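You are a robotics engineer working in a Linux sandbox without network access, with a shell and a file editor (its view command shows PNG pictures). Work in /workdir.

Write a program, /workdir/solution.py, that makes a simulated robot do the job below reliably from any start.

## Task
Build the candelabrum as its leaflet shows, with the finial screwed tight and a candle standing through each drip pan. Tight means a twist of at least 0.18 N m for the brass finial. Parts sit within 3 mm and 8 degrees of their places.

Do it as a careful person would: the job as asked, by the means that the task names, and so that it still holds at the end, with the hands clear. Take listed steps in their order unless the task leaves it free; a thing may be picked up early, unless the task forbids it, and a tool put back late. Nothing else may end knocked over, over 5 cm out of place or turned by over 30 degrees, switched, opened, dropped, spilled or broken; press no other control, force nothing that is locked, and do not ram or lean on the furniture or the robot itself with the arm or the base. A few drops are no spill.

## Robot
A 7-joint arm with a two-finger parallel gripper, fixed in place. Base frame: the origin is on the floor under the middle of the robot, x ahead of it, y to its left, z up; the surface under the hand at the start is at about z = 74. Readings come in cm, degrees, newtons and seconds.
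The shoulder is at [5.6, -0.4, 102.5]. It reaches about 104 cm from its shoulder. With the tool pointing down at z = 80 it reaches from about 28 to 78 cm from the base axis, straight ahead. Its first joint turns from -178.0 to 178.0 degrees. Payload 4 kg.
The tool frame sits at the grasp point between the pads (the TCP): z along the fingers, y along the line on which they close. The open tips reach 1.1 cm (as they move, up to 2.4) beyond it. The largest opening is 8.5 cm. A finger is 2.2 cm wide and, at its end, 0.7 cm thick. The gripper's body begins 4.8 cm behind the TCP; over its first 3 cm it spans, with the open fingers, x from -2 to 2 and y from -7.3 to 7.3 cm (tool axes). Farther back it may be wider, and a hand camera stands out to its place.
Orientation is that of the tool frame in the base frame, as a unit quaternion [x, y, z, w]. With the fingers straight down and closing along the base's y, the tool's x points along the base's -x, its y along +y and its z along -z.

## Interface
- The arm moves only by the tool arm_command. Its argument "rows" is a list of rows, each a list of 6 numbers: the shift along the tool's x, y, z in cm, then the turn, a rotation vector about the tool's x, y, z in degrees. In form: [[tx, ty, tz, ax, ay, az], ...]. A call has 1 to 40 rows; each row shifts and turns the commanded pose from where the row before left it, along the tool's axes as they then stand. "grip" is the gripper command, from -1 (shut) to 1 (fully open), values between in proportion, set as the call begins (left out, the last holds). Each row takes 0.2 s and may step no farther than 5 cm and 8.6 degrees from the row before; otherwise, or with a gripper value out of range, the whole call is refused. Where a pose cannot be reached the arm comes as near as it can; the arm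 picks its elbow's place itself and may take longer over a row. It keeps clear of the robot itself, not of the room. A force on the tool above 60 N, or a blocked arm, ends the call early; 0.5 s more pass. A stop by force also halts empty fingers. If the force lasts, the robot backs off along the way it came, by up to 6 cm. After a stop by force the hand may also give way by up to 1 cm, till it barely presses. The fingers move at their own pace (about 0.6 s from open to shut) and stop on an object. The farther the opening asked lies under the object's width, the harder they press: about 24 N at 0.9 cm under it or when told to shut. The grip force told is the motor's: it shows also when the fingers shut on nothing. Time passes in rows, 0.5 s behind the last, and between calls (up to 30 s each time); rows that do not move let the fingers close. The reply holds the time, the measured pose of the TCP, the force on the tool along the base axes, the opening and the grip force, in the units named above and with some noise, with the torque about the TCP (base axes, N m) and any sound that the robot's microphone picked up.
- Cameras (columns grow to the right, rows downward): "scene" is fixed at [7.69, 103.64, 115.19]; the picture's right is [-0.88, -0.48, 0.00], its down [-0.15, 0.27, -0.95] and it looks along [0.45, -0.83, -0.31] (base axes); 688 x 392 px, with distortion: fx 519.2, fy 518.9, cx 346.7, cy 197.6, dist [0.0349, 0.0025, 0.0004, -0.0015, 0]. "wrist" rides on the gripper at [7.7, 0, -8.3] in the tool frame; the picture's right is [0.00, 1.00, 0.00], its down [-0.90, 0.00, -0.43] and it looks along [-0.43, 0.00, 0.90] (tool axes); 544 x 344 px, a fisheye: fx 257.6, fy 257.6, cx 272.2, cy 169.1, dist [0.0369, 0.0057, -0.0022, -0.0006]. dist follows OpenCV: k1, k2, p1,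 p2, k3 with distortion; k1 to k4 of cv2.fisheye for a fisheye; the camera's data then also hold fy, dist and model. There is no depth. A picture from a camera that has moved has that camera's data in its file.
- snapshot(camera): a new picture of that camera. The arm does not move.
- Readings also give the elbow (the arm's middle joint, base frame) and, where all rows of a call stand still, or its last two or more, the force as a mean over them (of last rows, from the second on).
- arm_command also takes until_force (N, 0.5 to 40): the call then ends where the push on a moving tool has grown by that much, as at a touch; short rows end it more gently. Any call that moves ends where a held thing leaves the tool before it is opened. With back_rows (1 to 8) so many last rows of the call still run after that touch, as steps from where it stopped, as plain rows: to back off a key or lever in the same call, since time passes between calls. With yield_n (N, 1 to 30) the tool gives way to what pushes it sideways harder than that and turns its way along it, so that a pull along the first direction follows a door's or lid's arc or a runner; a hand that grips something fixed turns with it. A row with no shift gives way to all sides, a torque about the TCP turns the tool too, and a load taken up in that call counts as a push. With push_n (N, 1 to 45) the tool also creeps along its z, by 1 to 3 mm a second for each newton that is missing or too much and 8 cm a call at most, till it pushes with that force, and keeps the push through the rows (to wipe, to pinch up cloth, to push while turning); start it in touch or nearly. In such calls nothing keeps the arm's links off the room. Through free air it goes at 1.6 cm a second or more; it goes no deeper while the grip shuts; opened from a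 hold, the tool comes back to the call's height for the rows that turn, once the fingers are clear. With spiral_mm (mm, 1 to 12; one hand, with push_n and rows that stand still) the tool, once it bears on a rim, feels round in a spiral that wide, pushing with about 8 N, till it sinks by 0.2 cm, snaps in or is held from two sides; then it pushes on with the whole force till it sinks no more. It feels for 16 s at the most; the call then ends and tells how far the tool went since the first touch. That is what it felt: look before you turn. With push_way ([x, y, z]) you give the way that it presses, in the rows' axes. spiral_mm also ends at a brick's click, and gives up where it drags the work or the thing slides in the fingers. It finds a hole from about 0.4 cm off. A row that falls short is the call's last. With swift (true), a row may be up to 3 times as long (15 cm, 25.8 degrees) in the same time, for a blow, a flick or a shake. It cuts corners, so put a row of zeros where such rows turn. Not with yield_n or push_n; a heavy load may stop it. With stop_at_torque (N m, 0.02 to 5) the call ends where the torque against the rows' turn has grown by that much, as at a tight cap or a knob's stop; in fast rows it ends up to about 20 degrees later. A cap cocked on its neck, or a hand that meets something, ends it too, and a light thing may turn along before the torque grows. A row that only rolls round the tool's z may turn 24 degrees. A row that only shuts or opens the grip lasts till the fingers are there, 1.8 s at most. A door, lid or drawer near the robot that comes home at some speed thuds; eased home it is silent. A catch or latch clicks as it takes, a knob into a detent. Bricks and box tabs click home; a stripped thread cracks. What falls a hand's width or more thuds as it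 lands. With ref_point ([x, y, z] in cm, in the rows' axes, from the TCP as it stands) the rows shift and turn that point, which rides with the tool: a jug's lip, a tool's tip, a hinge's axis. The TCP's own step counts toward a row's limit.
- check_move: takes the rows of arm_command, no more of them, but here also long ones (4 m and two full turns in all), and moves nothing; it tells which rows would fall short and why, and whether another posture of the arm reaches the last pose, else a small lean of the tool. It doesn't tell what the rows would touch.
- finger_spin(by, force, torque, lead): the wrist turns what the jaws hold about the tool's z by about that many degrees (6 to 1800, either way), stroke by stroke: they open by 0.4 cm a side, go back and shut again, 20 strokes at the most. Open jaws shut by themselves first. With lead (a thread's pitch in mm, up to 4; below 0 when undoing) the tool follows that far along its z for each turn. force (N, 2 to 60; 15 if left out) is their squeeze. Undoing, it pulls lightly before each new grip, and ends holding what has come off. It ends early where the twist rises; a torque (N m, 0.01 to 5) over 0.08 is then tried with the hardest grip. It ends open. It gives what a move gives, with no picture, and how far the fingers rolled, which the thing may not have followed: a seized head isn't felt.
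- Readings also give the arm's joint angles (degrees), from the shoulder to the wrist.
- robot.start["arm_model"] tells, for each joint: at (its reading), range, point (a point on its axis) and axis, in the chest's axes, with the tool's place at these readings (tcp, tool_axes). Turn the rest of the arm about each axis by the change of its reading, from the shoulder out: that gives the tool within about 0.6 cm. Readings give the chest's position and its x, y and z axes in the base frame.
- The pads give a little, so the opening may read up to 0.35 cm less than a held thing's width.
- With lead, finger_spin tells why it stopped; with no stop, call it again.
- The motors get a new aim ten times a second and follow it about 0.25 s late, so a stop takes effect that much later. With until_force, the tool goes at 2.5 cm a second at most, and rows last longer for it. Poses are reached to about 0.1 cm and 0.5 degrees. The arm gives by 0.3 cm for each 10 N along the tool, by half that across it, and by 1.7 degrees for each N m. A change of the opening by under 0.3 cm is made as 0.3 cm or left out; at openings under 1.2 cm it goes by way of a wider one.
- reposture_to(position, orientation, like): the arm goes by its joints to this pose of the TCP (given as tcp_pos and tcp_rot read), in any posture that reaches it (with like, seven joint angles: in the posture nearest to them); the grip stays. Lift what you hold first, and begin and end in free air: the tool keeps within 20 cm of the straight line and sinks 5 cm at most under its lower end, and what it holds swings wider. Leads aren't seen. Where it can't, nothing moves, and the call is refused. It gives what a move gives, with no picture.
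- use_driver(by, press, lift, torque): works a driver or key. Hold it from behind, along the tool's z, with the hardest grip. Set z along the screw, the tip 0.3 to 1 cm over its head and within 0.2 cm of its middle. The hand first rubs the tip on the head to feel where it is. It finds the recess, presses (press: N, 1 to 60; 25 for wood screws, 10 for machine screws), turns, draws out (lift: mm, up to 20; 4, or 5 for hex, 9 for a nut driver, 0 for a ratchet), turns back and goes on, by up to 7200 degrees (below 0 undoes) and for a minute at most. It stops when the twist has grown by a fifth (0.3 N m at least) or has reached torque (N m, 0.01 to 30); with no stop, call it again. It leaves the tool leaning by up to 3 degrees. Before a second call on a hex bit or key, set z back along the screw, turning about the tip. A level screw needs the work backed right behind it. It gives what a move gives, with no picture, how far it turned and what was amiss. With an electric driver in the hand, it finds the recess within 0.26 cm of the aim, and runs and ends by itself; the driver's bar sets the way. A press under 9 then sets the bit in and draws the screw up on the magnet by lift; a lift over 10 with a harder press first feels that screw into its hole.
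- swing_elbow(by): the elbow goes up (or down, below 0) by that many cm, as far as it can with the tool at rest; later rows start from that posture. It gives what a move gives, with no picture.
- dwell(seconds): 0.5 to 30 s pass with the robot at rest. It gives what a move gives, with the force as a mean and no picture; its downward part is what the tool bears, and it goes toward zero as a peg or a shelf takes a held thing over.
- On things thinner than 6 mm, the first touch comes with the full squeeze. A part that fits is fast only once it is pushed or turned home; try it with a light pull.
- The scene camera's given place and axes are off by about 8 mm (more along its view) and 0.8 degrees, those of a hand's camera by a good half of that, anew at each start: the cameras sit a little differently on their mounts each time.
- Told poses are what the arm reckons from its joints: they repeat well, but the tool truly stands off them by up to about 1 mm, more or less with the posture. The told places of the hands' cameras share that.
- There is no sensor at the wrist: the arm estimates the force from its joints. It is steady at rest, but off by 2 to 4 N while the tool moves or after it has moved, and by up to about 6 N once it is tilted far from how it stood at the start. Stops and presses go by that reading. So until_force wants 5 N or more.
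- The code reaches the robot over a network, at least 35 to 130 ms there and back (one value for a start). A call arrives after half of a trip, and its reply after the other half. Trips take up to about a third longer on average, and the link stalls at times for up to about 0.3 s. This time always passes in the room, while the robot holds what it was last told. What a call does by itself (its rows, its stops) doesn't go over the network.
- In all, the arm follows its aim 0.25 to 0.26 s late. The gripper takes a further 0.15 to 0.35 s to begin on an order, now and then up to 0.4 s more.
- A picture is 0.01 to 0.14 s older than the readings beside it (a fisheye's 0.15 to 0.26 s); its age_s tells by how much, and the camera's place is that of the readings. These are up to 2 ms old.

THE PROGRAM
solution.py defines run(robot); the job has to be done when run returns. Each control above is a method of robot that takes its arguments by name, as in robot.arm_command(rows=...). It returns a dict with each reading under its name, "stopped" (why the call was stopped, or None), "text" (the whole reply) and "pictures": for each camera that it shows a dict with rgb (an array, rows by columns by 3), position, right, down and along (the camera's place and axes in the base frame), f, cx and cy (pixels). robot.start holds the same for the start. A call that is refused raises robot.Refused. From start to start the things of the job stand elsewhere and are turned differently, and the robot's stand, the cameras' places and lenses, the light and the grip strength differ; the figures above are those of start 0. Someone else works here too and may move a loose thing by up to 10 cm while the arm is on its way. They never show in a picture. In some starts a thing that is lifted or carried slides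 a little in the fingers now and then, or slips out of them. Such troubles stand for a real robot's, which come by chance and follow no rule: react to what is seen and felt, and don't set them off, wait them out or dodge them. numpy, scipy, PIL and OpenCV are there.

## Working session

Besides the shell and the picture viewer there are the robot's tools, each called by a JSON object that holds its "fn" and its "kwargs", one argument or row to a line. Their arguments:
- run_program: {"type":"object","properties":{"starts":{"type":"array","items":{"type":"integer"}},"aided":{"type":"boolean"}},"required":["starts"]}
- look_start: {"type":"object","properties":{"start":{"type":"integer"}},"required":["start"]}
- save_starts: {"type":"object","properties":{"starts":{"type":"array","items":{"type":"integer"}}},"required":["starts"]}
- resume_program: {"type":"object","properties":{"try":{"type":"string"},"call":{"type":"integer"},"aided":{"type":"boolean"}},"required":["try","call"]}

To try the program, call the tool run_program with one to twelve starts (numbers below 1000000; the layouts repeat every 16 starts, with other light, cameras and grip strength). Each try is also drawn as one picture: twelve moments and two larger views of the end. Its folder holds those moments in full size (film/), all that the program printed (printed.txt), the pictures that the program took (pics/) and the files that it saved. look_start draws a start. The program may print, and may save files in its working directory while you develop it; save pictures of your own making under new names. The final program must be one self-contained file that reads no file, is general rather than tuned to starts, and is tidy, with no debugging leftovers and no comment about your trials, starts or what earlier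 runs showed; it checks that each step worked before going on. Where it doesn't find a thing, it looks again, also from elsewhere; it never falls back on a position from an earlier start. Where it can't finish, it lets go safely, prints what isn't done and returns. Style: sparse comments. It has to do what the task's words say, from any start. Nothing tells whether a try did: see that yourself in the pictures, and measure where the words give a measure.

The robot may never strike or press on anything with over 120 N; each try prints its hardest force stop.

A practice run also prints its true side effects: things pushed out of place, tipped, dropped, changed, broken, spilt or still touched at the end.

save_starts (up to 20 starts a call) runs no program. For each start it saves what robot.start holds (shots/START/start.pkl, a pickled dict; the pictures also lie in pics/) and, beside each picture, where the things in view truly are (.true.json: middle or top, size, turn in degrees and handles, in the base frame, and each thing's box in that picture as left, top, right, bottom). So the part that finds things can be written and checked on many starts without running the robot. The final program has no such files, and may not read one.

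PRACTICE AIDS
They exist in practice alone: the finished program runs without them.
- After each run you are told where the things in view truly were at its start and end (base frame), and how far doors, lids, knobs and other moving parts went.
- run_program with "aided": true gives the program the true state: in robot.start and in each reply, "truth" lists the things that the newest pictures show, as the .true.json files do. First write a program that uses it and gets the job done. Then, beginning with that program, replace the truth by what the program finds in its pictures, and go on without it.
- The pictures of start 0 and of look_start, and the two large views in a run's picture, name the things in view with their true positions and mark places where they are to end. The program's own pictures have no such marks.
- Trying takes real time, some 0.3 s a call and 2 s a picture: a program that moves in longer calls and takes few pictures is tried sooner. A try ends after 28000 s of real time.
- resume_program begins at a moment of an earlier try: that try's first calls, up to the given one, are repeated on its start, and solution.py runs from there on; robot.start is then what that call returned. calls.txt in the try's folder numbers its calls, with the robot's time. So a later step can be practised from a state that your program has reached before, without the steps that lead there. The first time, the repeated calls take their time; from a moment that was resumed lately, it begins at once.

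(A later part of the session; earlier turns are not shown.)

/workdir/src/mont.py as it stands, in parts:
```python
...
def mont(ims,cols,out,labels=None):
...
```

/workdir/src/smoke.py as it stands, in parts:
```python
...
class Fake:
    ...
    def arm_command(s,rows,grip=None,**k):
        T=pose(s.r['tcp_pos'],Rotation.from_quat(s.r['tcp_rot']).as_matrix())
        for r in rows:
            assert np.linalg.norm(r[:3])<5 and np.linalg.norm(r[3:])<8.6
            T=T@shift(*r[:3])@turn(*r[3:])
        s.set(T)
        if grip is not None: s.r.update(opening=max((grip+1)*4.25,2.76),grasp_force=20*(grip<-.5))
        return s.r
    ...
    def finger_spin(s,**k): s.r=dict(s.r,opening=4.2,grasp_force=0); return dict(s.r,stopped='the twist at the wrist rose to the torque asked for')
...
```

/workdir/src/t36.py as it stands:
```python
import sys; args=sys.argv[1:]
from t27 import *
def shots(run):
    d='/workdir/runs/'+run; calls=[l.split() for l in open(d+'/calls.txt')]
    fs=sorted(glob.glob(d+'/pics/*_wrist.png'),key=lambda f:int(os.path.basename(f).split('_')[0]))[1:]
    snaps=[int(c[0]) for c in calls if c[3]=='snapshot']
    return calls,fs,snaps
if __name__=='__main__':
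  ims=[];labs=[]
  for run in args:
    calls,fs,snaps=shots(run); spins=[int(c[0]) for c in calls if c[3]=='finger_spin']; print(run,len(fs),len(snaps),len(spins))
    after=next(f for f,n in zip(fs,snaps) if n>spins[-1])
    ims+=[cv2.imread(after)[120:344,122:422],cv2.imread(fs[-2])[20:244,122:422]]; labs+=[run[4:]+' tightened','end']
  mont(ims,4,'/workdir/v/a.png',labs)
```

View /workdir/v/a.png

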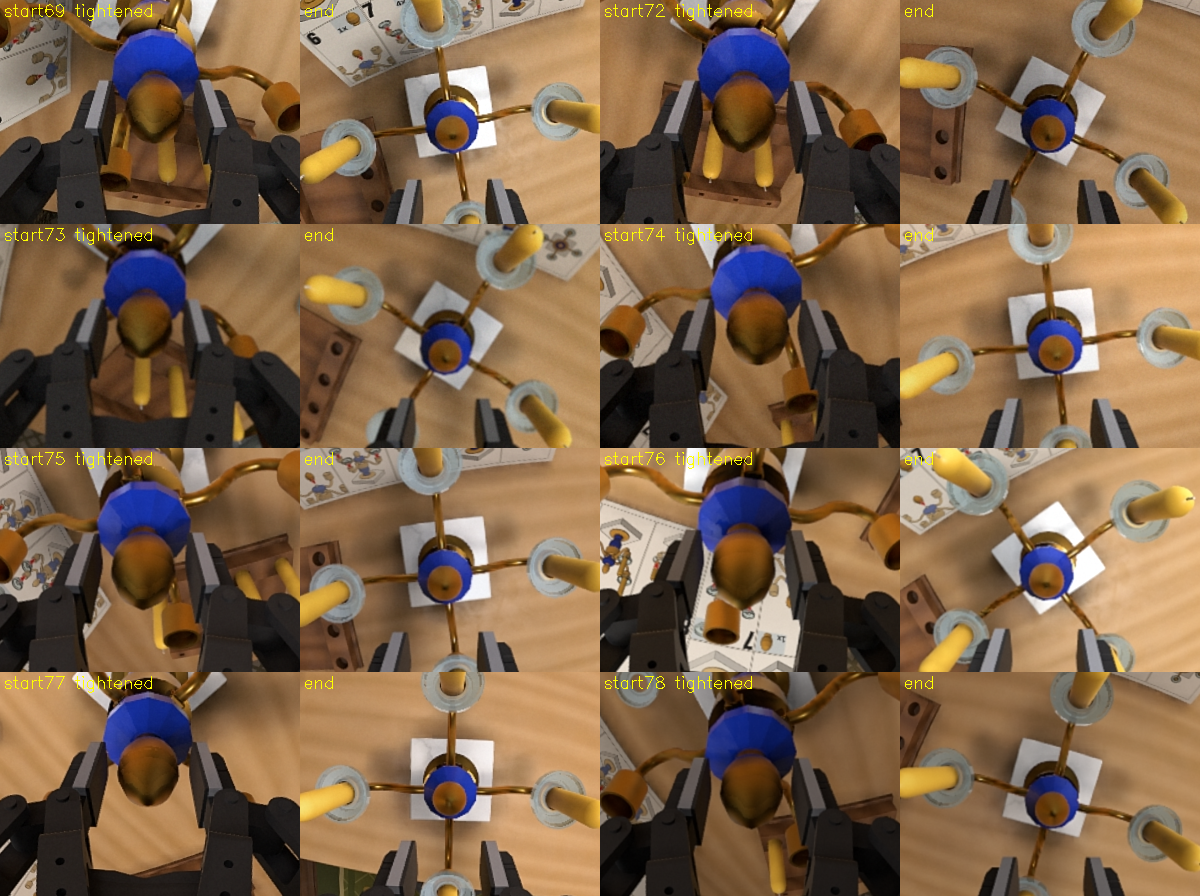

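{"fn": "run_program", "kwargs": {
  "starts": [79,80,81,82,83,84,85,87]
}}

```text
start 79: the program ran to its end; ended at 1442 s after 713 calls; force stops 0; side effects: none; picture: runs/030_start79/film.png
truly, at the start (base frame, cm): marble base middle [55.1, -14.5, 83.7], turned -118.0 degrees; blue glass stem middle [50.3, -39.5, 77.3], turned -78.0 degrees; brass arm hub middle [35.0, -35.3, 75.6], turned 135.0 degrees; blue glass crown middle [72.1, -11.3, 76.0], turned -90.0 degrees; brass candle arm middle [44.4, 13.2, 76.7], turned -84.0 degrees; glass drip pan middle [63.7, -41.4, 75.0], turned -170.0 degrees; short yellow candle middle [50.2, 20.7, 80.7], turned -95.0 degrees; brass candle arm middle [41.6, 41.1, 76.7], turned -90.0 degrees; glass drip pan middle [52.1, -29.0, 75.0], turned -78.0 degrees; short yellow candle middle [56.2, 20.2, 80.7], turned -95.0 degrees; brass candle arm middle [64.7, 12.3, 75.3], turned -65.0 degrees; glass drip pan middle [69.9, -28.6, 75.0], turned -109.0 degrees; short yellow candle middle [62.2, 19.7, 80.7], turned -95.0 degrees; brass candle arm middle [78.9, 34.0, 75.1], turned 125.0 degrees; glass drip pan middle [28.0, -12.6, 75.0], turned 127.0 degrees; short yellow candle middle [68.1, 19.2, 80.7], turned -95.0 degrees
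truly, at the end (base frame, cm): marble base middle [55.1, -14.5, 83.7], turned -118.0 degrees; blue glass stem middle [55.1, -14.5, 81.7], turned -63.0 degrees; brass arm hub middle [55.1, -14.5, 86.6], turned 152.0 degrees; blue glass crown middle [55.2, -14.5, 90.2], turned -136.0 degrees; brass candle arm middle [52.1, -20.3, 88.7], turned -118.0 degrees; glass drip pan middle [64.3, -19.3, 91.9], turned -160.0 degrees; short yellow candle middle [50.3, -23.7, 94.9], turned 167.0 degrees; brass candle arm middle [58.2, -8.7, 88.7], turned 62.0 degrees; glass drip pan middle [46.1, -9.6, 91.9], turned -24.0 degrees; short yellow candle middle [59.9, -5.3, 95.0], turned -100.0 degrees; brass candle arm middle [60.9, -17.6, 88.7], turned -28.0 degrees; glass drip pan middle [59.9, -5.3, 91.9], turned -138.0 degrees; short yellow candle middle [64.4, -19.4, 94.9], turned -149.0 degrees; brass candle arm middle [49.4, -11.4, 88.7], turned 152.0 degrees; glass drip pan middle [50.3, -23.6, 91.9], turned 60.0 degrees; short yellow candle middle [46.1, -9.6, 95.0], turned -117.0 degrees

start 80: the program ran to its end; ended at 1503 s after 739 calls; force stops 0; side effects: none; picture: runs/030_start80/film.png
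truly, at the start (base frame, cm): marble base middle [55.5, 16.6, 83.7], turned -90.0 degrees; blue glass stem middle [63.1, -18.8, 77.3], turned 125.0 degrees; brass arm hub middle [62.3, 2.8, 75.6], turned -15.0 degrees; blue glass crown middle [38.8, -17.3, 76.0], turned -26.0 degrees; brass candle arm middle [53.8, 30.6, 75.1], turned 133.0 degrees; glass drip pan middle [51.6, 0.1, 75.0], turned 146.0 degrees; short yellow candle middle [45.2, 40.7, 80.7], turned -80.0 degrees; brass candle arm middle [37.0, 51.6, 77.0], turned 159.0 degrees; glass drip pan middle [39.9, 19.1, 75.0], turned 4.0 degrees; short yellow candle middle [51.1, 41.8, 80.7], turned -80.0 degrees; brass candle arm middle [65.3, 57.5, 77.0], turned 53.0 degrees; glass drip pan middle [42.7, 10.0, 75.0], turned 31.0 degrees; short yellow candle middle [57.0, 42.8, 80.7], turned -80.0 degrees; brass candle arm middle [71.6, 39.0, 76.7], turned 104.0 degrees; glass drip pan middle [73.1, -16.1, 75.0], turned 117.0 degrees; short yellow candle middle [62.9, 43.9, 80.7], turned -80.0 degrees
truly, at the end (base frame, cm): marble base middle [55.5, 16.6, 83.7], turned -90.0 degrees; blue glass stem middle [55.5, 16.5, 81.7], turned 164.0 degrees; brass arm hub middle [55.6, 16.6, 86.6], turned 1.0 degrees; blue glass crown middle [55.6, 16.6, 90.2], turned -8.0 degrees; brass candle arm middle [49.0, 16.5, 88.7], turned -179.0 degrees; glass drip pan middle [55.4, 26.8, 91.9], turned 163.0 degrees; short yellow candle middle [45.2, 16.5, 95.0], turned -97.0 degrees; brass candle arm middle [55.5, 23.1, 88.7], turned 91.0 degrees; glass drip pan middle [65.9, 16.8, 91.9], turned 18.0 degrees; short yellow candle middle [55.8, 6.2, 94.9], turned -155.0 degrees; brass candle arm middle [62.1,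 16.7, 88.7], turned 1.0 degrees; glass drip pan middle [55.8, 6.3, 91.9], turned 9.0 degrees; short yellow candle middle [55.5, 27.0, 94.9], turned -101.0 degrees; brass candle arm middle [55.7, 10.1, 88.7], turned -89.0 degrees; glass drip pan middle [45.3, 16.5, 91.9], turned -156.0 degrees; short yellow candle middle [66.0, 16.7, 94.9], turned -117.0 degrees

start 81: the program ran to its end; ended at 1610 s after 707 calls; force stops 0; side effects: none; picture: runs/030_start81/film.png
truly, at the start (base frame, cm): marble base middle [62.9, 4.6, 83.7], turned 174.0 degrees; blue glass stem middle [69.4, -8.5, 77.3], turned 25.0 degrees; brass arm hub middle [60.8, -9.4, 75.6], turned 89.0 degrees; blue glass crown middle [45.3, 14.2, 76.0], turned -169.0 degrees; brass candle arm middle [57.3, 18.1, 75.1], turned -13.0 degrees; glass drip pan middle [31.3, -28.0, 75.0], turned -106.0 degrees; short yellow candle middle [53.7, 30.8, 80.7], turned -92.0 degrees; brass candle arm middle [54.0, 41.2, 77.3], turned -6.0 degrees; glass drip pan middle [63.9, -26.9, 75.0], turned -8.0 degrees; short yellow candle middle [59.7, 30.6, 80.7], turned -92.0 degrees; brass candle arm middle [46.0, 30.0, 76.7], turned -118.0 degrees; glass drip pan middle [49.2, -25.5, 75.0], turned 127.0 degrees; short yellow candle middle [65.7, 30.4, 80.7], turned -92.0 degrees; brass candle arm middle [85.5, 43.6, 75.1], turned -124.0 degrees; glass drip pan middle [62.8, -18.5, 75.0], turned 171.0 degrees; short yellow candle middle [71.7, 30.2, 80.7], turned -92.0 degrees
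truly, at the end (base frame, cm): marble base middle [62.9, 4.6, 83.7], turned 174.0 degrees; blue glass stem middle [62.9, 4.6, 81.7], turned 56.0 degrees; brass arm hub middle [62.9, 4.6, 86.6], turned 84.0 degrees; blue glass crown middle [62.9, 4.6, 90.2], turned 136.0 degrees; brass candle arm middle [63.6, 11.1, 88.7], turned 84.0 degrees; glass drip pan middle [52.7, 5.7, 91.9], turned -69.0 degrees; short yellow candle middle [61.9, -5.7, 95.0], turned -163.0 degrees; brass candle arm middle [62.2, -1.9, 88.7], turned -96.0 degrees; glass drip pan middle [64.1, 14.9, 91.9], turned 13.0 degrees; short yellow candle middle [52.5, 5.7, 94.9], turned -120.0 degrees; brass candle arm middle [69.4, 3.9, 88.7], turned -6.0 degrees; glass drip pan middle [73.1, 3.5, 91.9], turned 170.0 degrees; short yellow candle middle [73.2, 3.5, 95.0], turned -118.0 degrees; brass candle arm middle [56.4, 5.3, 88.7], turned 174.0 degrees; glass drip pan middle [61.9, -5.6, 91.9], turned 171.0 degrees; short yellow candle middle [64.1, 14.9, 95.0], turned -74.0 degrees

start 82: the program ran to its end; ended at 1280 s after 622 calls; force stops 0; side effects: none; picture: runs/030_start82/film.png
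truly, at the start (base frame, cm): marble base middle [64.5, 1.8, 83.7], turned -175.0 degrees; blue glass stem middle [51.1, 5.6, 77.3], turned 33.0 degrees; brass arm hub middle [38.3, -13.9, 75.6], turned -10.0 degrees; blue glass crown middle [48.9, -18.8, 76.0], turned 79.0 degrees; brass candle arm middle [27.4, 35.9, 75.4], turned 169.0 degrees; glass drip pan middle [63.0, -14.7, 75.0], turned -92.0 degrees; short yellow candle middle [36.3, 25.3, 80.7], turned -79.0 degrees; brass candle arm middle [41.1, 31.3, 77.5], turned 8.0 degrees; glass drip pan middle [40.9, 5.0, 75.0], turned 32.0 degrees; short yellow candle middle [42.2, 26.4, 80.7], turned -79.0 degrees; brass candle arm middle [48.7, 47.9, 76.7], turned 5.0 degrees; glass drip pan middle [70.2, -31.1, 75.0], turned 90.0 degrees; short yellow candle middle [48.1, 27.5, 80.7], turned -79.0 degrees; brass candle arm middle [74.1, 36.7, 76.7], turned 66.0 degrees; glass drip pan middle [32.1, -23.9, 75.0], turned 25.0 degrees; short yellow candle middle [54.0, 28.5, 80.7], turned -79.0 degrees
truly, at the end (base frame, cm): marble base middle [64.5, 1.8, 83.7], turned -175.0 degrees; blue glass stem middle [64.5, 1.8, 81.7], turned 65.0 degrees; brass arm hub middle [64.5, 1.9, 86.6], turned 5.0 degrees; blue glass crown middle [64.5, 1.9, 90.2], turned 115.0 degrees; brass candle arm middle [58.0, 1.3, 88.7], turned -175.0 degrees; glass drip pan middle [63.7, 12.1, 91.9], turned -63.0 degrees; short yellow candle middle [65.5, -8.5, 94.9], turned 168.0 degrees; brass candle arm middle [64.0, 8.4, 88.7], turned 95.0 degrees; glass drip pan middle [65.4, -8.4, 91.9], turned -61.0 degrees; short yellow candle middle [54.1, 0.9, 95.0], turned -142.0 degrees; brass candle arm middle [65.1, -4.6, 88.7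], turned -85.0 degrees; glass drip pan middle [74.8, 2.7, 91.9], turned 130.0 degrees; short yellow candle middle [63.7, 12.2, 94.9], turned -69.0 degrees; brass candle arm middle [71.1, 2.4, 88.7], turned 5.0 degrees; glass drip pan middle [54.3, 1.0, 91.9], turned 59.0 degrees; short yellow candle middle [74.9, 2.7, 95.0], turned -109.0 degrees

start 83: the program ran to its end; ended at 1499 s after 767 calls; force stops 0; side effects: none; picture: runs/030_start83/film.png
truly, at the start (base frame, cm): marble base middle [63.9, 23.3, 83.7], turned -2.0 degrees; blue glass stem middle [49.9, 23.1, 77.3], turned -128.0 degrees; brass arm hub middle [64.3, 5.8, 75.6], turned -119.0 degrees; blue glass crown middle [53.3, -6.4, 76.0], turned -12.0 degrees; brass candle arm middle [37.2, 60.2, 77.0], turned 122.0 degrees; glass drip pan middle [50.6, 12.7, 75.0], turned 33.0 degrees; short yellow candle middle [36.1, 43.6, 80.7], turned -113.0 degrees; brass candle arm middle [40.7, 47.9, 77.5], turned 154.0 degrees; glass drip pan middle [55.2, -15.9, 75.0], turned -151.0 degrees; short yellow candle middle [41.6, 41.3, 80.7], turned -113.0 degrees; brass candle arm middle [79.4, 46.2, 75.1], turned -128.0 degrees; glass drip pan middle [66.8, -18.8, 75.0], turned 49.0 degrees; short yellow candle middle [47.1, 39.0, 80.7], turned -113.0 degrees; brass candle arm middle [56.4, 45.8, 77.5], turned -95.0 degrees; glass drip pan middle [41.6, 3.0, 75.0], turned 63.0 degrees; short yellow candle middle [52.7, 36.7, 80.7], turned -113.0 degrees
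truly, at the end (base frame, cm): marble base middle [63.9, 23.3, 83.7], turned -2.0 degrees; blue glass stem middle [63.8, 23.3, 81.7], turned 144.0 degrees; brass arm hub middle [63.8, 23.3, 86.6], turned -2.0 degrees; blue glass crown middle [63.8, 23.4, 90.2], turned -9.0 degrees; brass candle arm middle [64.1, 29.8, 88.7], turned 88.0 degrees; glass drip pan middle [63.3, 13.0, 91.9], turned -20.0 degrees; short yellow candle middle [63.3, 12.9, 94.9], turned -140.0 degrees; brass candle arm middle [57.3, 23.6, 88.7], turned 178.0 degrees; glass drip pan middle [53.5, 23.8, 91.9], turned -90.0 degrees; short yellow candle middle [64.2, 33.7, 95.0], turned 146.0 degrees; brass candle arm middle [70.4, 23.0, 88.7], turned -2.0 degrees; glass drip pan middle [74.0, 22.9, 91.9], turned 88.0 degrees; short yellow candle middle [74.2, 22.8, 95.0], turned 111.0 degrees; brass candle arm middle [63.5, 16.8, 88.7], turned -92.0 degrees; glass drip pan middle [64.3, 33.6, 91.9], turned 15.0 degrees; short yellow candle middle [53.5, 23.8, 95.0], turned -113.0 degrees

start 84: the program ran to its end; ended at 1550 s after 772 calls; force stops 0; side effects: none; picture: runs/030_start84/film.png
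truly, at the start (base frame, cm): marble base middle [41.7, 16.9, 83.7], turned -73.0 degrees; blue glass stem middle [64.7, -12.8, 77.3], turned 66.0 degrees; brass arm hub middle [53.8, -28.9, 75.6], turned 5.0 degrees; blue glass crown middle [62.4, 13.3, 76.0], turned -24.0 degrees; brass candle arm middle [36.8, 50.2, 76.6], turned -162.0 degrees; glass drip pan middle [28.0, -2.7, 75.0], turned -23.0 degrees; short yellow candle middle [39.4, 30.2, 80.7], turned -79.0 degrees; brass candle arm middle [57.9, 18.1, 75.1], turned 19.0 degrees; glass drip pan middle [57.1, 1.5, 75.0], turned 71.0 degrees; short yellow candle middle [45.3, 31.4, 80.7], turned -79.0 degrees; brass candle arm middle [31.8, 37.0, 75.4], turned -172.0 degrees; glass drip pan middle [50.5, -8.8, 75.0], turned 143.0 degrees; short yellow candle middle [51.2, 32.6, 80.7], turned -79.0 degrees; brass candle arm middle [53.4, 41.4, 77.5], turned -155.0 degrees; glass drip pan middle [63.9, -28.4, 75.0], turned -106.0 degrees; short yellow candle middle [57.1, 33.8, 80.7], turned -79.0 degrees
truly, at the end (base frame, cm): marble base middle [41.7, 16.9, 83.7], turned -73.0 degrees; blue glass stem middle [41.7, 16.8, 81.7], turned 120.0 degrees; brass arm hub middle [41.7, 16.8, 86.6], turned 108.0 degrees; blue glass crown middle [41.7, 16.8, 90.2], turned -6.0 degrees; brass candle arm middle [43.7, 10.6, 88.7], turned -72.0 degrees; glass drip pan middle [38.4, 26.5, 91.9], turned -19.0 degrees; short yellow candle middle [38.5, 26.7, 95.0], turned -61.0 degrees; brass candle arm middle [35.5, 14.9, 88.7], turned -162.0 degrees; glass drip pan middle [51.6, 19.9, 91.9], turned 121.0 degrees; short yellow candle middle [31.8, 13.7, 94.9], turned -65.0 degrees; brass candle arm middle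 [47.9, 18.8, 88.7], turned 18.0 degrees; glass drip pan middle [44.8, 6.9, 91.9], turned 141.0 degrees; short yellow candle middle [51.7, 20.0, 94.9], turned -74.0 degrees; brass candle arm middle [39.6, 23.0, 88.7], turned 108.0 degrees; glass drip pan middle [31.9, 13.7, 91.9], turned 18.0 degrees; short yellow candle middle [44.9, 6.9, 95.0], turned -87.0 degrees

start 85: the program ran to its end; ended at 1515 s after 749 calls; force stops 0; side effects: none; picture: runs/030_start85/film.png
truly, at the start (base frame, cm): marble base middle [65.4, -23.6, 83.7], turned 168.0 degrees; blue glass stem middle [34.7, -35.7, 77.3], turned 56.0 degrees; brass arm hub middle [28.4, -62.3, 75.6], turned -71.0 degrees; blue glass crown middle [49.6, -50.8, 76.0], turned 36.0 degrees; brass candle arm middle [43.6, 11.8, 75.1], turned -68.0 degrees; glass drip pan middle [69.9, -61.4, 75.0], turned 19.0 degrees; short yellow candle middle [49.8, -5.3, 80.7], turned -99.0 degrees; brass candle arm middle [53.4, -15.0, 75.1], turned 100.0 degrees; glass drip pan middle [53.7, -60.7, 75.0], turned 49.0 degrees; short yellow candle middle [55.7, -6.3, 80.7], turned -99.0 degrees; brass candle arm middle [39.9, -5.8, 75.1], turned -56.0 degrees; glass drip pan middle [57.8, -38.8, 75.0], turned -113.0 degrees; short yellow candle middle [61.6, -7.3, 80.7], turned -99.0 degrees; brass candle arm middle [69.4, -0.6, 77.5], turned 53.0 degrees; glass drip pan middle [68.3, -37.3, 75.0], turned -44.0 degrees; short yellow candle middle [67.6, -8.2, 80.7], turned -99.0 degrees
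truly, at the end (base frame, cm): marble base middle [65.4, -23.6, 83.7], turned 168.0 degrees; blue glass stem middle [65.5, -23.5, 81.7], turned 131.0 degrees; brass arm hub middle [65.4, -23.6, 86.6], turned -12.0 degrees; blue glass crown middle [65.4, -23.6, 90.2], turned 72.0 degrees; brass candle arm middle [64.0, -30.0, 88.7], turned -102.0 degrees; glass drip pan middle [55.4, -21.5, 91.9], turned 104.0 degrees; short yellow candle middle [55.3, -21.5, 95.0], turned -112.0 degrees; brass candle arm middle [66.8, -17.2, 88.7], turned 78.0 degrees; glass drip pan middle [63.2, -33.7, 91.9], turned 67.0 degrees; short yellow candle middle [67.7, -13.5, 95.0], turned -105.0 degrees; brass candle arm middle [59.0, -22.3, 88.7], turned 168.0 degrees; glass drip pan middle [67.7, -13.6, 91.9], turned -79.0 degrees; short yellow candle middle [63.3, -33.8, 94.9], turned -119.0 degrees; brass candle arm middle [71.8, -25.0, 88.7], turned -12.0 degrees; glass drip pan middle [75.4, -25.8, 91.9], turned -43.0 degrees; short yellow candle middle [75.6, -25.8, 95.0], turned -51.0 degrees

start 87: the program ran to its end; ended at 1390 s after 706 calls; force stops 0; side effects: none; picture: runs/030_start87/film.png
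truly, at the start (base frame, cm): marble base middle [49.0, 42.5, 83.7], turned -135.0 degrees; blue glass stem middle [56.8, 27.8, 77.3], turned -132.0 degrees; brass arm hub middle [59.8, 9.8, 75.6], turned -14.0 degrees; blue glass crown middle [62.8, 38.0, 76.0], turned -46.0 degrees; brass candle arm middle [4.9, 58.9, 76.7], turned -63.0 degrees; glass drip pan middle [84.6, 27.3, 75.0], turned -175.0 degrees; short yellow candle middle [22.5, 54.4, 80.7], turned -31.0 degrees; brass candle arm middle [15.4, 65.7, 78.5], turned -31.0 degrees; glass drip pan middle [69.3, 32.1, 75.0], turned 34.0 degrees; short yellow candle middle [25.6, 59.5, 80.7], turned -31.0 degrees; brass candle arm middle [38.8, 52.1, 75.1], turned 108.0 degrees; glass drip pan middle [83.7, 48.9, 75.0], turned 169.0 degrees; short yellow candle middle [28.7, 64.7, 80.7], turned -31.0 degrees; brass candle arm middle [28.5, 41.2, 75.1], turned -6.0 degrees; glass drip pan middle [57.8, 52.1, 75.0], turned 160.0 degrees; short yellow candle middle [31.8, 69.8, 80.7], turned -31.0 degrees
truly, at the end (base frame, cm): marble base middle [49.0, 42.5, 83.7], turned -135.0 degrees; blue glass stem middle [49.1, 42.5, 81.7], turned -140.0 degrees; brass arm hub middle [49.0, 42.5, 86.6], turned 45.0 degrees; blue glass crown middle [49.1, 42.6, 90.2], turned -32.0 degrees; brass candle arm middle [44.4, 47.1, 88.7], turned 135.0 degrees; glass drip pan middle [56.3, 49.8, 91.9], turned -136.0 degrees; short yellow candle middle [41.7, 35.1, 95.0], turned -61.0 degrees; brass candle arm middle [53.6, 47.1, 88.7], turned 45.0 degrees; glass drip pan middle [41.7, 49.7, 91.9], turned 76.0 degrees; short yellow candle middle [56.5, 35.2, 94.9], turned -89.0 degrees; brass candle arm middle [53.7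, 37.9, 88.7], turned -45.0 degrees; glass drip pan middle [41.8, 35.2, 91.9], turned -107.0 degrees; short yellow candle middle [41.7, 49.8, 94.9], turned -52.0 degrees; brass candle arm middle [44.4, 37.9, 88.7], turned -135.0 degrees; glass drip pan middle [56.4, 35.3, 91.9], turned 91.0 degrees; short yellow candle middle [56.4, 49.9, 95.0], turned -61.0 degrees
```

```bash
cd /workdir/src; cat ../runs/030_start*/printed.txt | wc -c; python t36.py 030_start{79,80,81,82,83,84,85,87}; cp ../v/a.png ../v/fin.png; cat > t37.py <<'EOF'
from t36 import *
ims=[];labs=[]
for run in args:
    calls,fs,snaps=shots(run); name={int(c[0]):c[3] for c in calls}; t={int(c[0]):float(c[1]) for c in calls}
    rp=[name.get(n-2)=='reposture_to' for n in snaps]; groups=[];k=0
    while k<len(rp):
        j=k
        while j<len(rp) and rp[j]: j+=1
        if j-k>=2 and k>0 and j<len(rp): groups.append((k,j))
        k=max(j,k+1)
    print(run,[(int(t[snaps[k]]),j-k) for k,j in groups])
    for k,j in groups:
        for m in (k-2,k-1,k,k+1): ims.append(cv2.resize(cv2.imread(fs[m]),None,fx=.7,fy=.7,interpolation=cv2.INTER_AREA)); labs.append('%s %ds'%(run[9:],t[snaps[m]]))
for p in range(0,len(ims),28): mont(ims[p:p+28],4,'/workdir/v/r%d.png'%(p//28),labs[p:p+28])
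print(len(ims)//4)
EOF
python t37.py 029_start{77,78} 030_start{79,80,81,82,83,84,85,87}
```

```text
0
030_start79 126 126 5
030_start80 132 132 5
030_start81 126 126 17
030_start82 112 112 5
030_start83 137 137 5
030_start84 132 132 5
030_start85 132 132 5
030_start87 124 124 5
029_start77 [(444, 3), (806, 3)]
029_start78 []
030_start79 [(213, 3), (261, 3)]
030_start80 [(539, 3), (1178, 3)]
030_start81 []
030_start82 []
030_start83 [(636, 3), (791, 3)]
030_start84 [(615, 3), (1309, 3), (1422, 3), (1529, 2)]
030_start85 [(345, 3)]
030_start87 [(238, 3)]
14
```

View /workdir/v/fin.png

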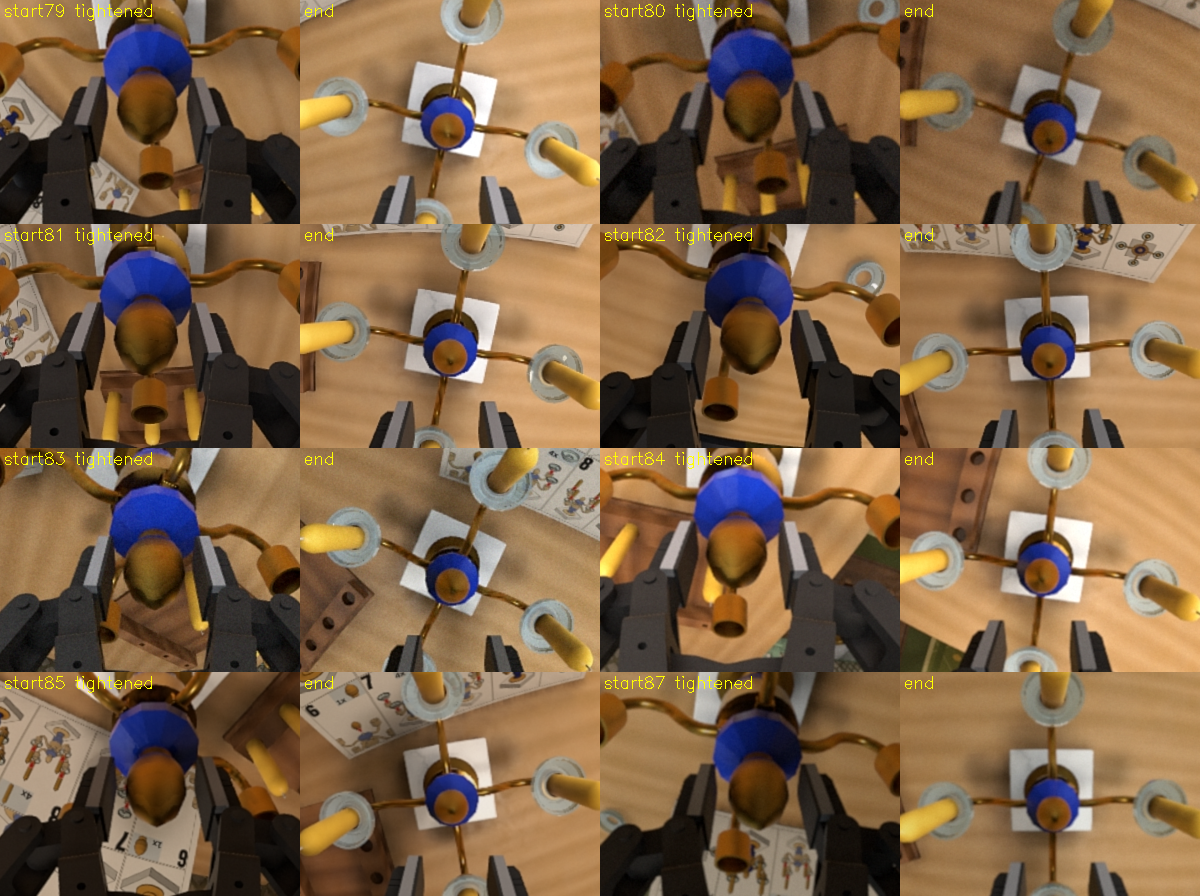

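```bash
cd /workdir; awk '$1>=400 && $1<=520' runs/030_start81/calls.txt | grep -B3 -A3 finger_spin | tr '\n' ';'; echo; cd src; for r in 026_start58 026_start60 026_start62; do grep "finger" ../runs/$r/log.txt | cut -c1-330; done
```

```text
406 751.2 s arm_command;407 752.4 s dwell;408 752.5 s snapshot;409 818.6 s finger_spin;410 819.8 s dwell;411 819.9 s snapshot;412 892.8 s finger_spin;413 894.0 s dwell;414 894.1 s snapshot;415 941.1 s finger_spin;416 949.9 s finger_spin;417 973.4 s finger_spin;418 974.5 s dwell;419 974.6 s snapshot;420 1001.7 s finger_spin;421 1011.8 s finger_spin;422 1028.3 s finger_spin;423 1029.5 s dwell;424 1029.5 s snapshot;425 1052.7 s finger_spin;426 1062.3 s finger_spin;427 1078.5 s finger_spin;428 1079.6 s dwell;429 1079.7 s snapshot;430 1114.0 s finger_spin;431 1123.4 s finger_spin;432 1139.2 s finger_spin;433 1140.2 s dwell;434 1140.4 s snapshot;435 1164.5 s finger_spin;436 1173.9 s finger_spin;437 1186.6 s finger_spin;438 1187.7 s dwell;439 1187.9 s snapshot;440 1191.2 s arm_command;
[406|87]     finger {'by': 1080, 'force': 15, 'torque': 0.28, 'lead': 1.25} t750 [ 60.04 -11.86  95.86] F [-1.8  0.8  1.1] M [ 0.1  -0.21 -0.17] o 4.21 g 0.0  mean force: [-1.82, 0.76, 1.23]|fingers rolled: 870.0|strokes: 6 
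[409|87]     finger {'by': 1080, 'force': 15, 'torque': 0.28, 'lead': 1.25} t810 [ 60.05 -11.83  95.67] F [-2.5  0.8  1.9] M [-0.05 -0.36 -0.06] o 4.21 g 0.1  mean force: [-2.58, 0.88, 1.95]|fingers rolled: 720.0|strokes: 5 
[412|88]     finger {'by': 1080, 'force': 15, 'torque': 0.28, 'lead': 1.25} t888 [ 60.05 -11.87  95.45] F [-0.8  0.6 -0.1] M [ 0.18 -0.17 -0.13] o 4.24 g 0.0 the twist at the wrist rose to the torque asked for mean force: [-0.88, 0.52, -0.08]|fingers rolled: 619.0|strokes: 7|stopped: the twist at the wrist rose to the torque ask
[413|88]     finger {'by': 120, 'force': 15, 'torque': 0.42000000000000004, 'lead': 1.25} t896 [ 60.01 -11.84  95.43] F [-1.4  0.   1. ] M [ 0.23 -0.43 -0.15] o 4.13 g 0.1  mean force: [-1.44, -0.01, 0.96]|fingers rolled: 120.0|strokes: 2 
[414|88]     finger {'by': 90, 'force': 15, 'torque': 0.28, 'lead': 1.25} t909 [ 60.04 -11.83  95.42] F [-1.9  0.5  0.5] M [-0.01 -0.42 -0.2 ] o 4.16 g 0.2 the twist at the wrist rose to the torque asked for mean force: [-2.02, 0.52, 0.55]|fingers rolled: 22.0|strokes: 2|stopped: the twist at the wrist rose to the torque asked f
[400|70]     finger {'by': 1080, 'force': 15, 'torque': 0.28, 'lead': 1.25} t697 [ 64.38 -28.31  95.76] F [ 0.  -1.9 -1.3] M [ 0.4  -0.13 -0.16] o 4.14 g 0.1  mean force: [-0.26, -1.35, -1.19]|fingers rolled: 790.0|strokes: 5 
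[403|70]     finger {'by': 1080, 'force': 15, 'torque': 0.28, 'lead': 1.25} t771 [ 64.38 -28.29  95.39] F [-1.8 -0.9  0.2] M [ 0.27 -0.43 -0.18] o 4.14 g 0.1  mean force: [-1.59, -1.15, 0.09]|fingers rolled: 900.0|strokes: 6 
[406|70]     finger {'by': 1080, 'force': 15, 'torque': 0.28, 'lead': 1.25} t826 [ 64.39 -28.35  95.28] F [ 0.3  0.9 -1.5] M [ 0.02  0.09 -0.23] o 4.11 g 0.1 the twist at the wrist rose to the torque asked for mean force: [0.4, 0.65, -1.22]|fingers rolled: 501.0|strokes: 5|stopped: the twist at the wrist rose to the torque asked
[407|70]     finger {'by': 120, 'force': 15, 'torque': 0.42000000000000004, 'lead': 1.25} t843 [ 64.36 -28.32  95.24] F [-0.3  0.  -1.5] M [ 0.15 -0.06 -0.19] o 4.14 g 0.1  mean force: [-0.86, -0.13, -1.05]|fingers rolled: 120.0|strokes: 2 
[408|71]     finger {'by': 90, 'force': 15, 'torque': 0.28, 'lead': 1.25} t861 [ 64.44 -28.31  95.31] F [-0.8  1.  -2.2] M [-0.12 -0.07 -0.21] o 4.14 g 0.3 the twist at the wrist rose to the torque asked for mean force: [-0.95, 0.87, -2.18]|fingers rolled: 1.0|strokes: 2|stopped: the twist at the wrist rose to the torque asked f
[410|100]     finger {'by': 1080, 'force': 15, 'torque': 0.28, 'lead': 1.25} t803 [61.18 11.77 95.66] F [-0.2 -0.7 -0.2] M [0.09 0.15 0.06] o 4.15 g 0.1  mean force: [-0.22, -0.63, -0.23]|fingers rolled: 900.0|strokes: 6 
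[413|101]     finger {'by': 1080, 'force': 15, 'torque': 0.28, 'lead': 1.25} t877 [61.21 11.78 95.42] F [ 0.5 -0.2  0.1] M [ 0.06  0.17 -0.09] o 4.15 g 0.1  mean force: [0.56, -0.28, 0.14]|fingers rolled: 900.0|strokes: 6 
[416|101]     finger {'by': 1080, 'force': 15, 'torque': 0.28, 'lead': 1.25} t929 [61.21 11.75 95.32] F [ 1.2 -1.1 -1.2] M [ 0.18  0.28 -0.07] o 4.15 g 0.1 the twist at the wrist rose to the torque asked for mean force: [1.21, -0.98, -1.22]|fingers rolled: 373.0|strokes: 5|stopped: the twist at the wrist rose to the torque asked
[417|101]     finger {'by': 120, 'force': 15, 'torque': 0.42000000000000004, 'lead': 1.25} t957 [61.15 11.71 95.31] F [-0.7 -0.8 -1.5] M [ 0.08 -0.16 -0.11] o 4.15 g 0.1  mean force: [-0.99, -0.76, -1.49]|fingers rolled: 120.0|strokes: 4 
[418|101]     finger {'by': 90, 'force': 15, 'torque': 0.28, 'lead': 1.25} t969 [61.14 11.7  95.32] F [-0.3 -1.1 -0.5] M [ 0.16 -0.01  0.03] o 4.05 g 0.1 the twist at the wrist rose to the torque asked for mean force: [-0.39, -1.04, -0.41]|fingers rolled: 2.0|strokes: 2|stopped: the twist at the wrist rose to the torque asked fo
```

View /workdir/v/r0.png

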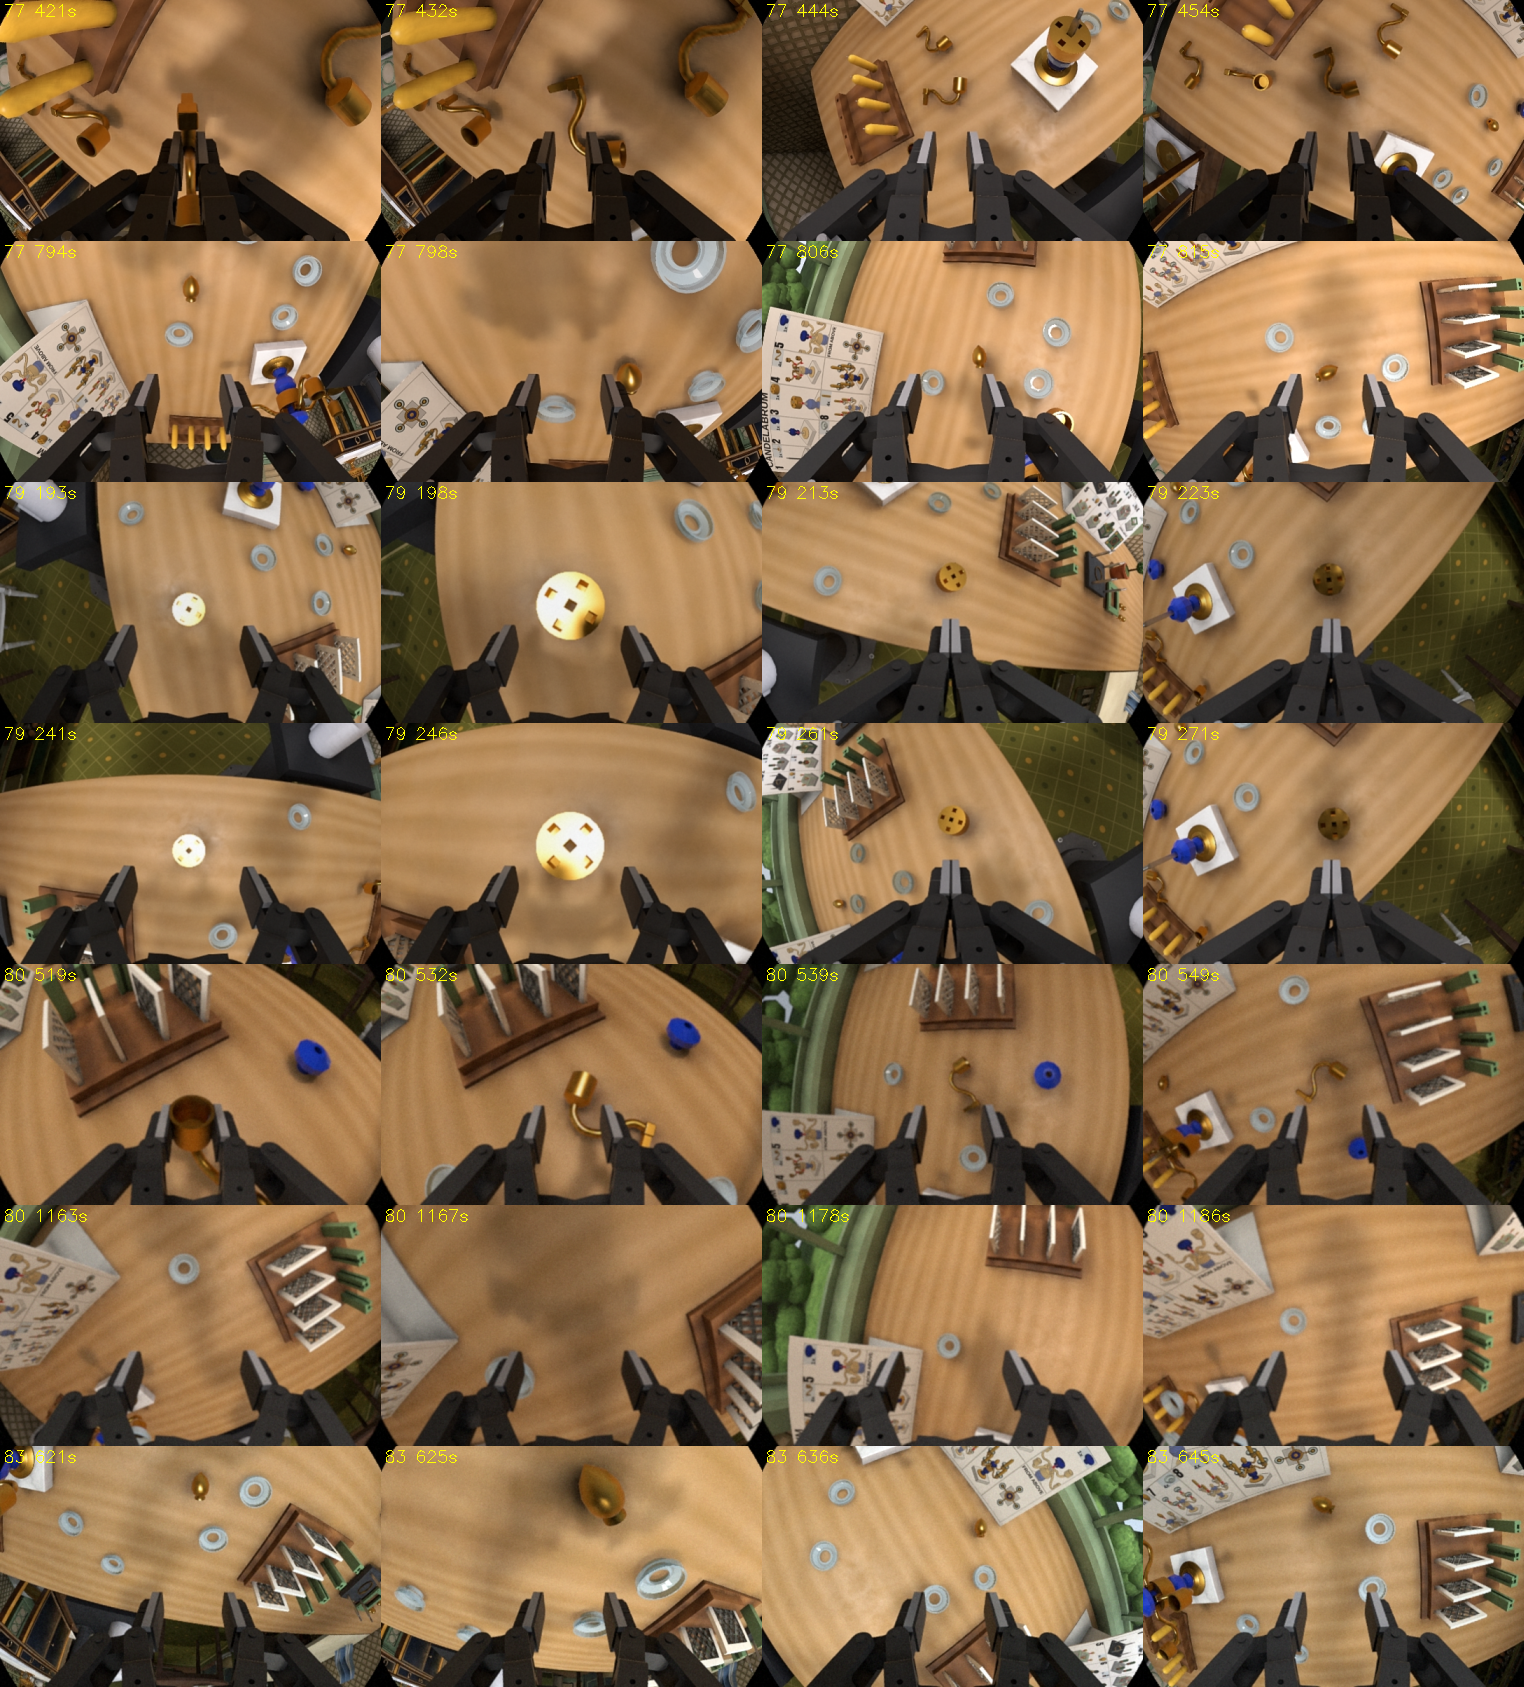

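View /workdir/v/r1.png

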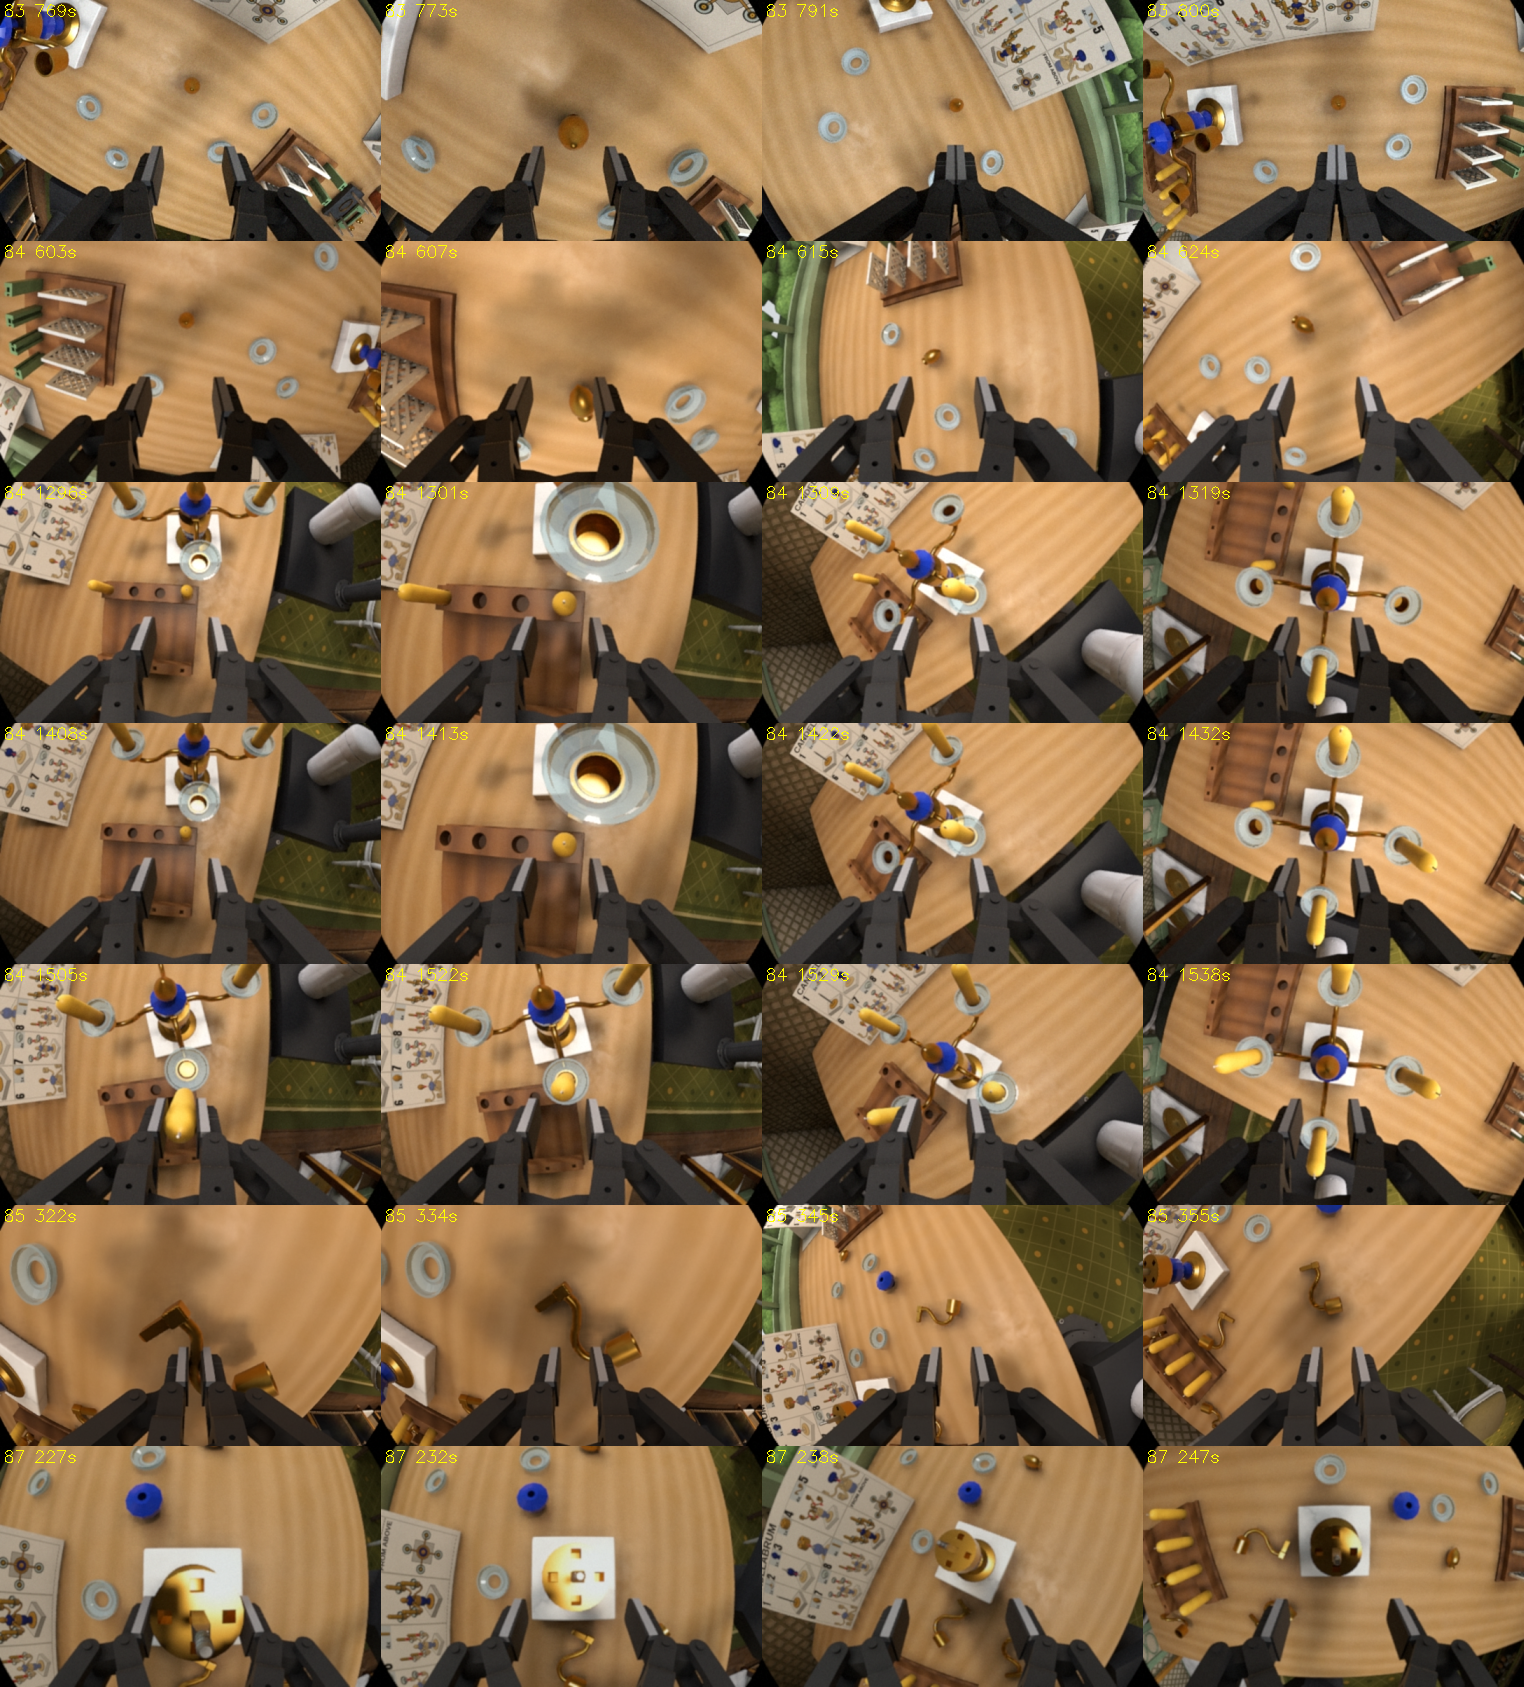

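```bash
cd /workdir; cmp solution.py /tmp/final_candidate_028.py && echo same; cat > src/x6.py <<'EOF'
import numpy as np
def run(robot):
    print(robot.start['text'])
    def sweep(label, step, n):
        out = []
        for _ in range(n):
            r = robot.arm_command(rows=[[0, 0, 0, 0, 0, step / 3]] * 3 + [[0] * 6] * 2)
            out.append(r['wrist_torque'][2])
        print(label, np.round(out, 2).tolist(), 'mean of last', round(float(np.mean(out[n // 3:])), 3), 'o', r['opening'], 'g', r['grasp_force'])
    def grip(g):
        for _ in range(2): r = robot.arm_command(rows=[[0] * 6] * 3, grip=g)
        print('grip', r['opening'], r['grasp_force'], r['wrist_torque'], r['joint angles'])
    sweep('open -', -3, 12); sweep('open +', 3, 12); sweep('open -', -3, 12)
    grip(-1); sweep('shut +', 3, 12); grip(0.05)
    sweep('open -', -3, 12); grip(-1); sweep('shut +', 3, 12); grip(0.05)
    grip(-1); sweep('shut -', -1.5, 24); grip(0.05); sweep('open +', 3, 12)
    grip(-1); sweep('shut -', -3, 12); grip(0.05); sweep('open +', 3, 12)
    for torque in (0.28, 0.28, 0.42, 0.25, 0.22, 0.2):
        r = robot.finger_spin(by=90, force=15, torque=torque, lead=1.25)
        print(torque, [l for l in r['text'].split('\n') if 'rolled' in l or 'stop' in l or 'strokes' in l])
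EOF
cp src/x6.py solution.py
```

```text
same
```

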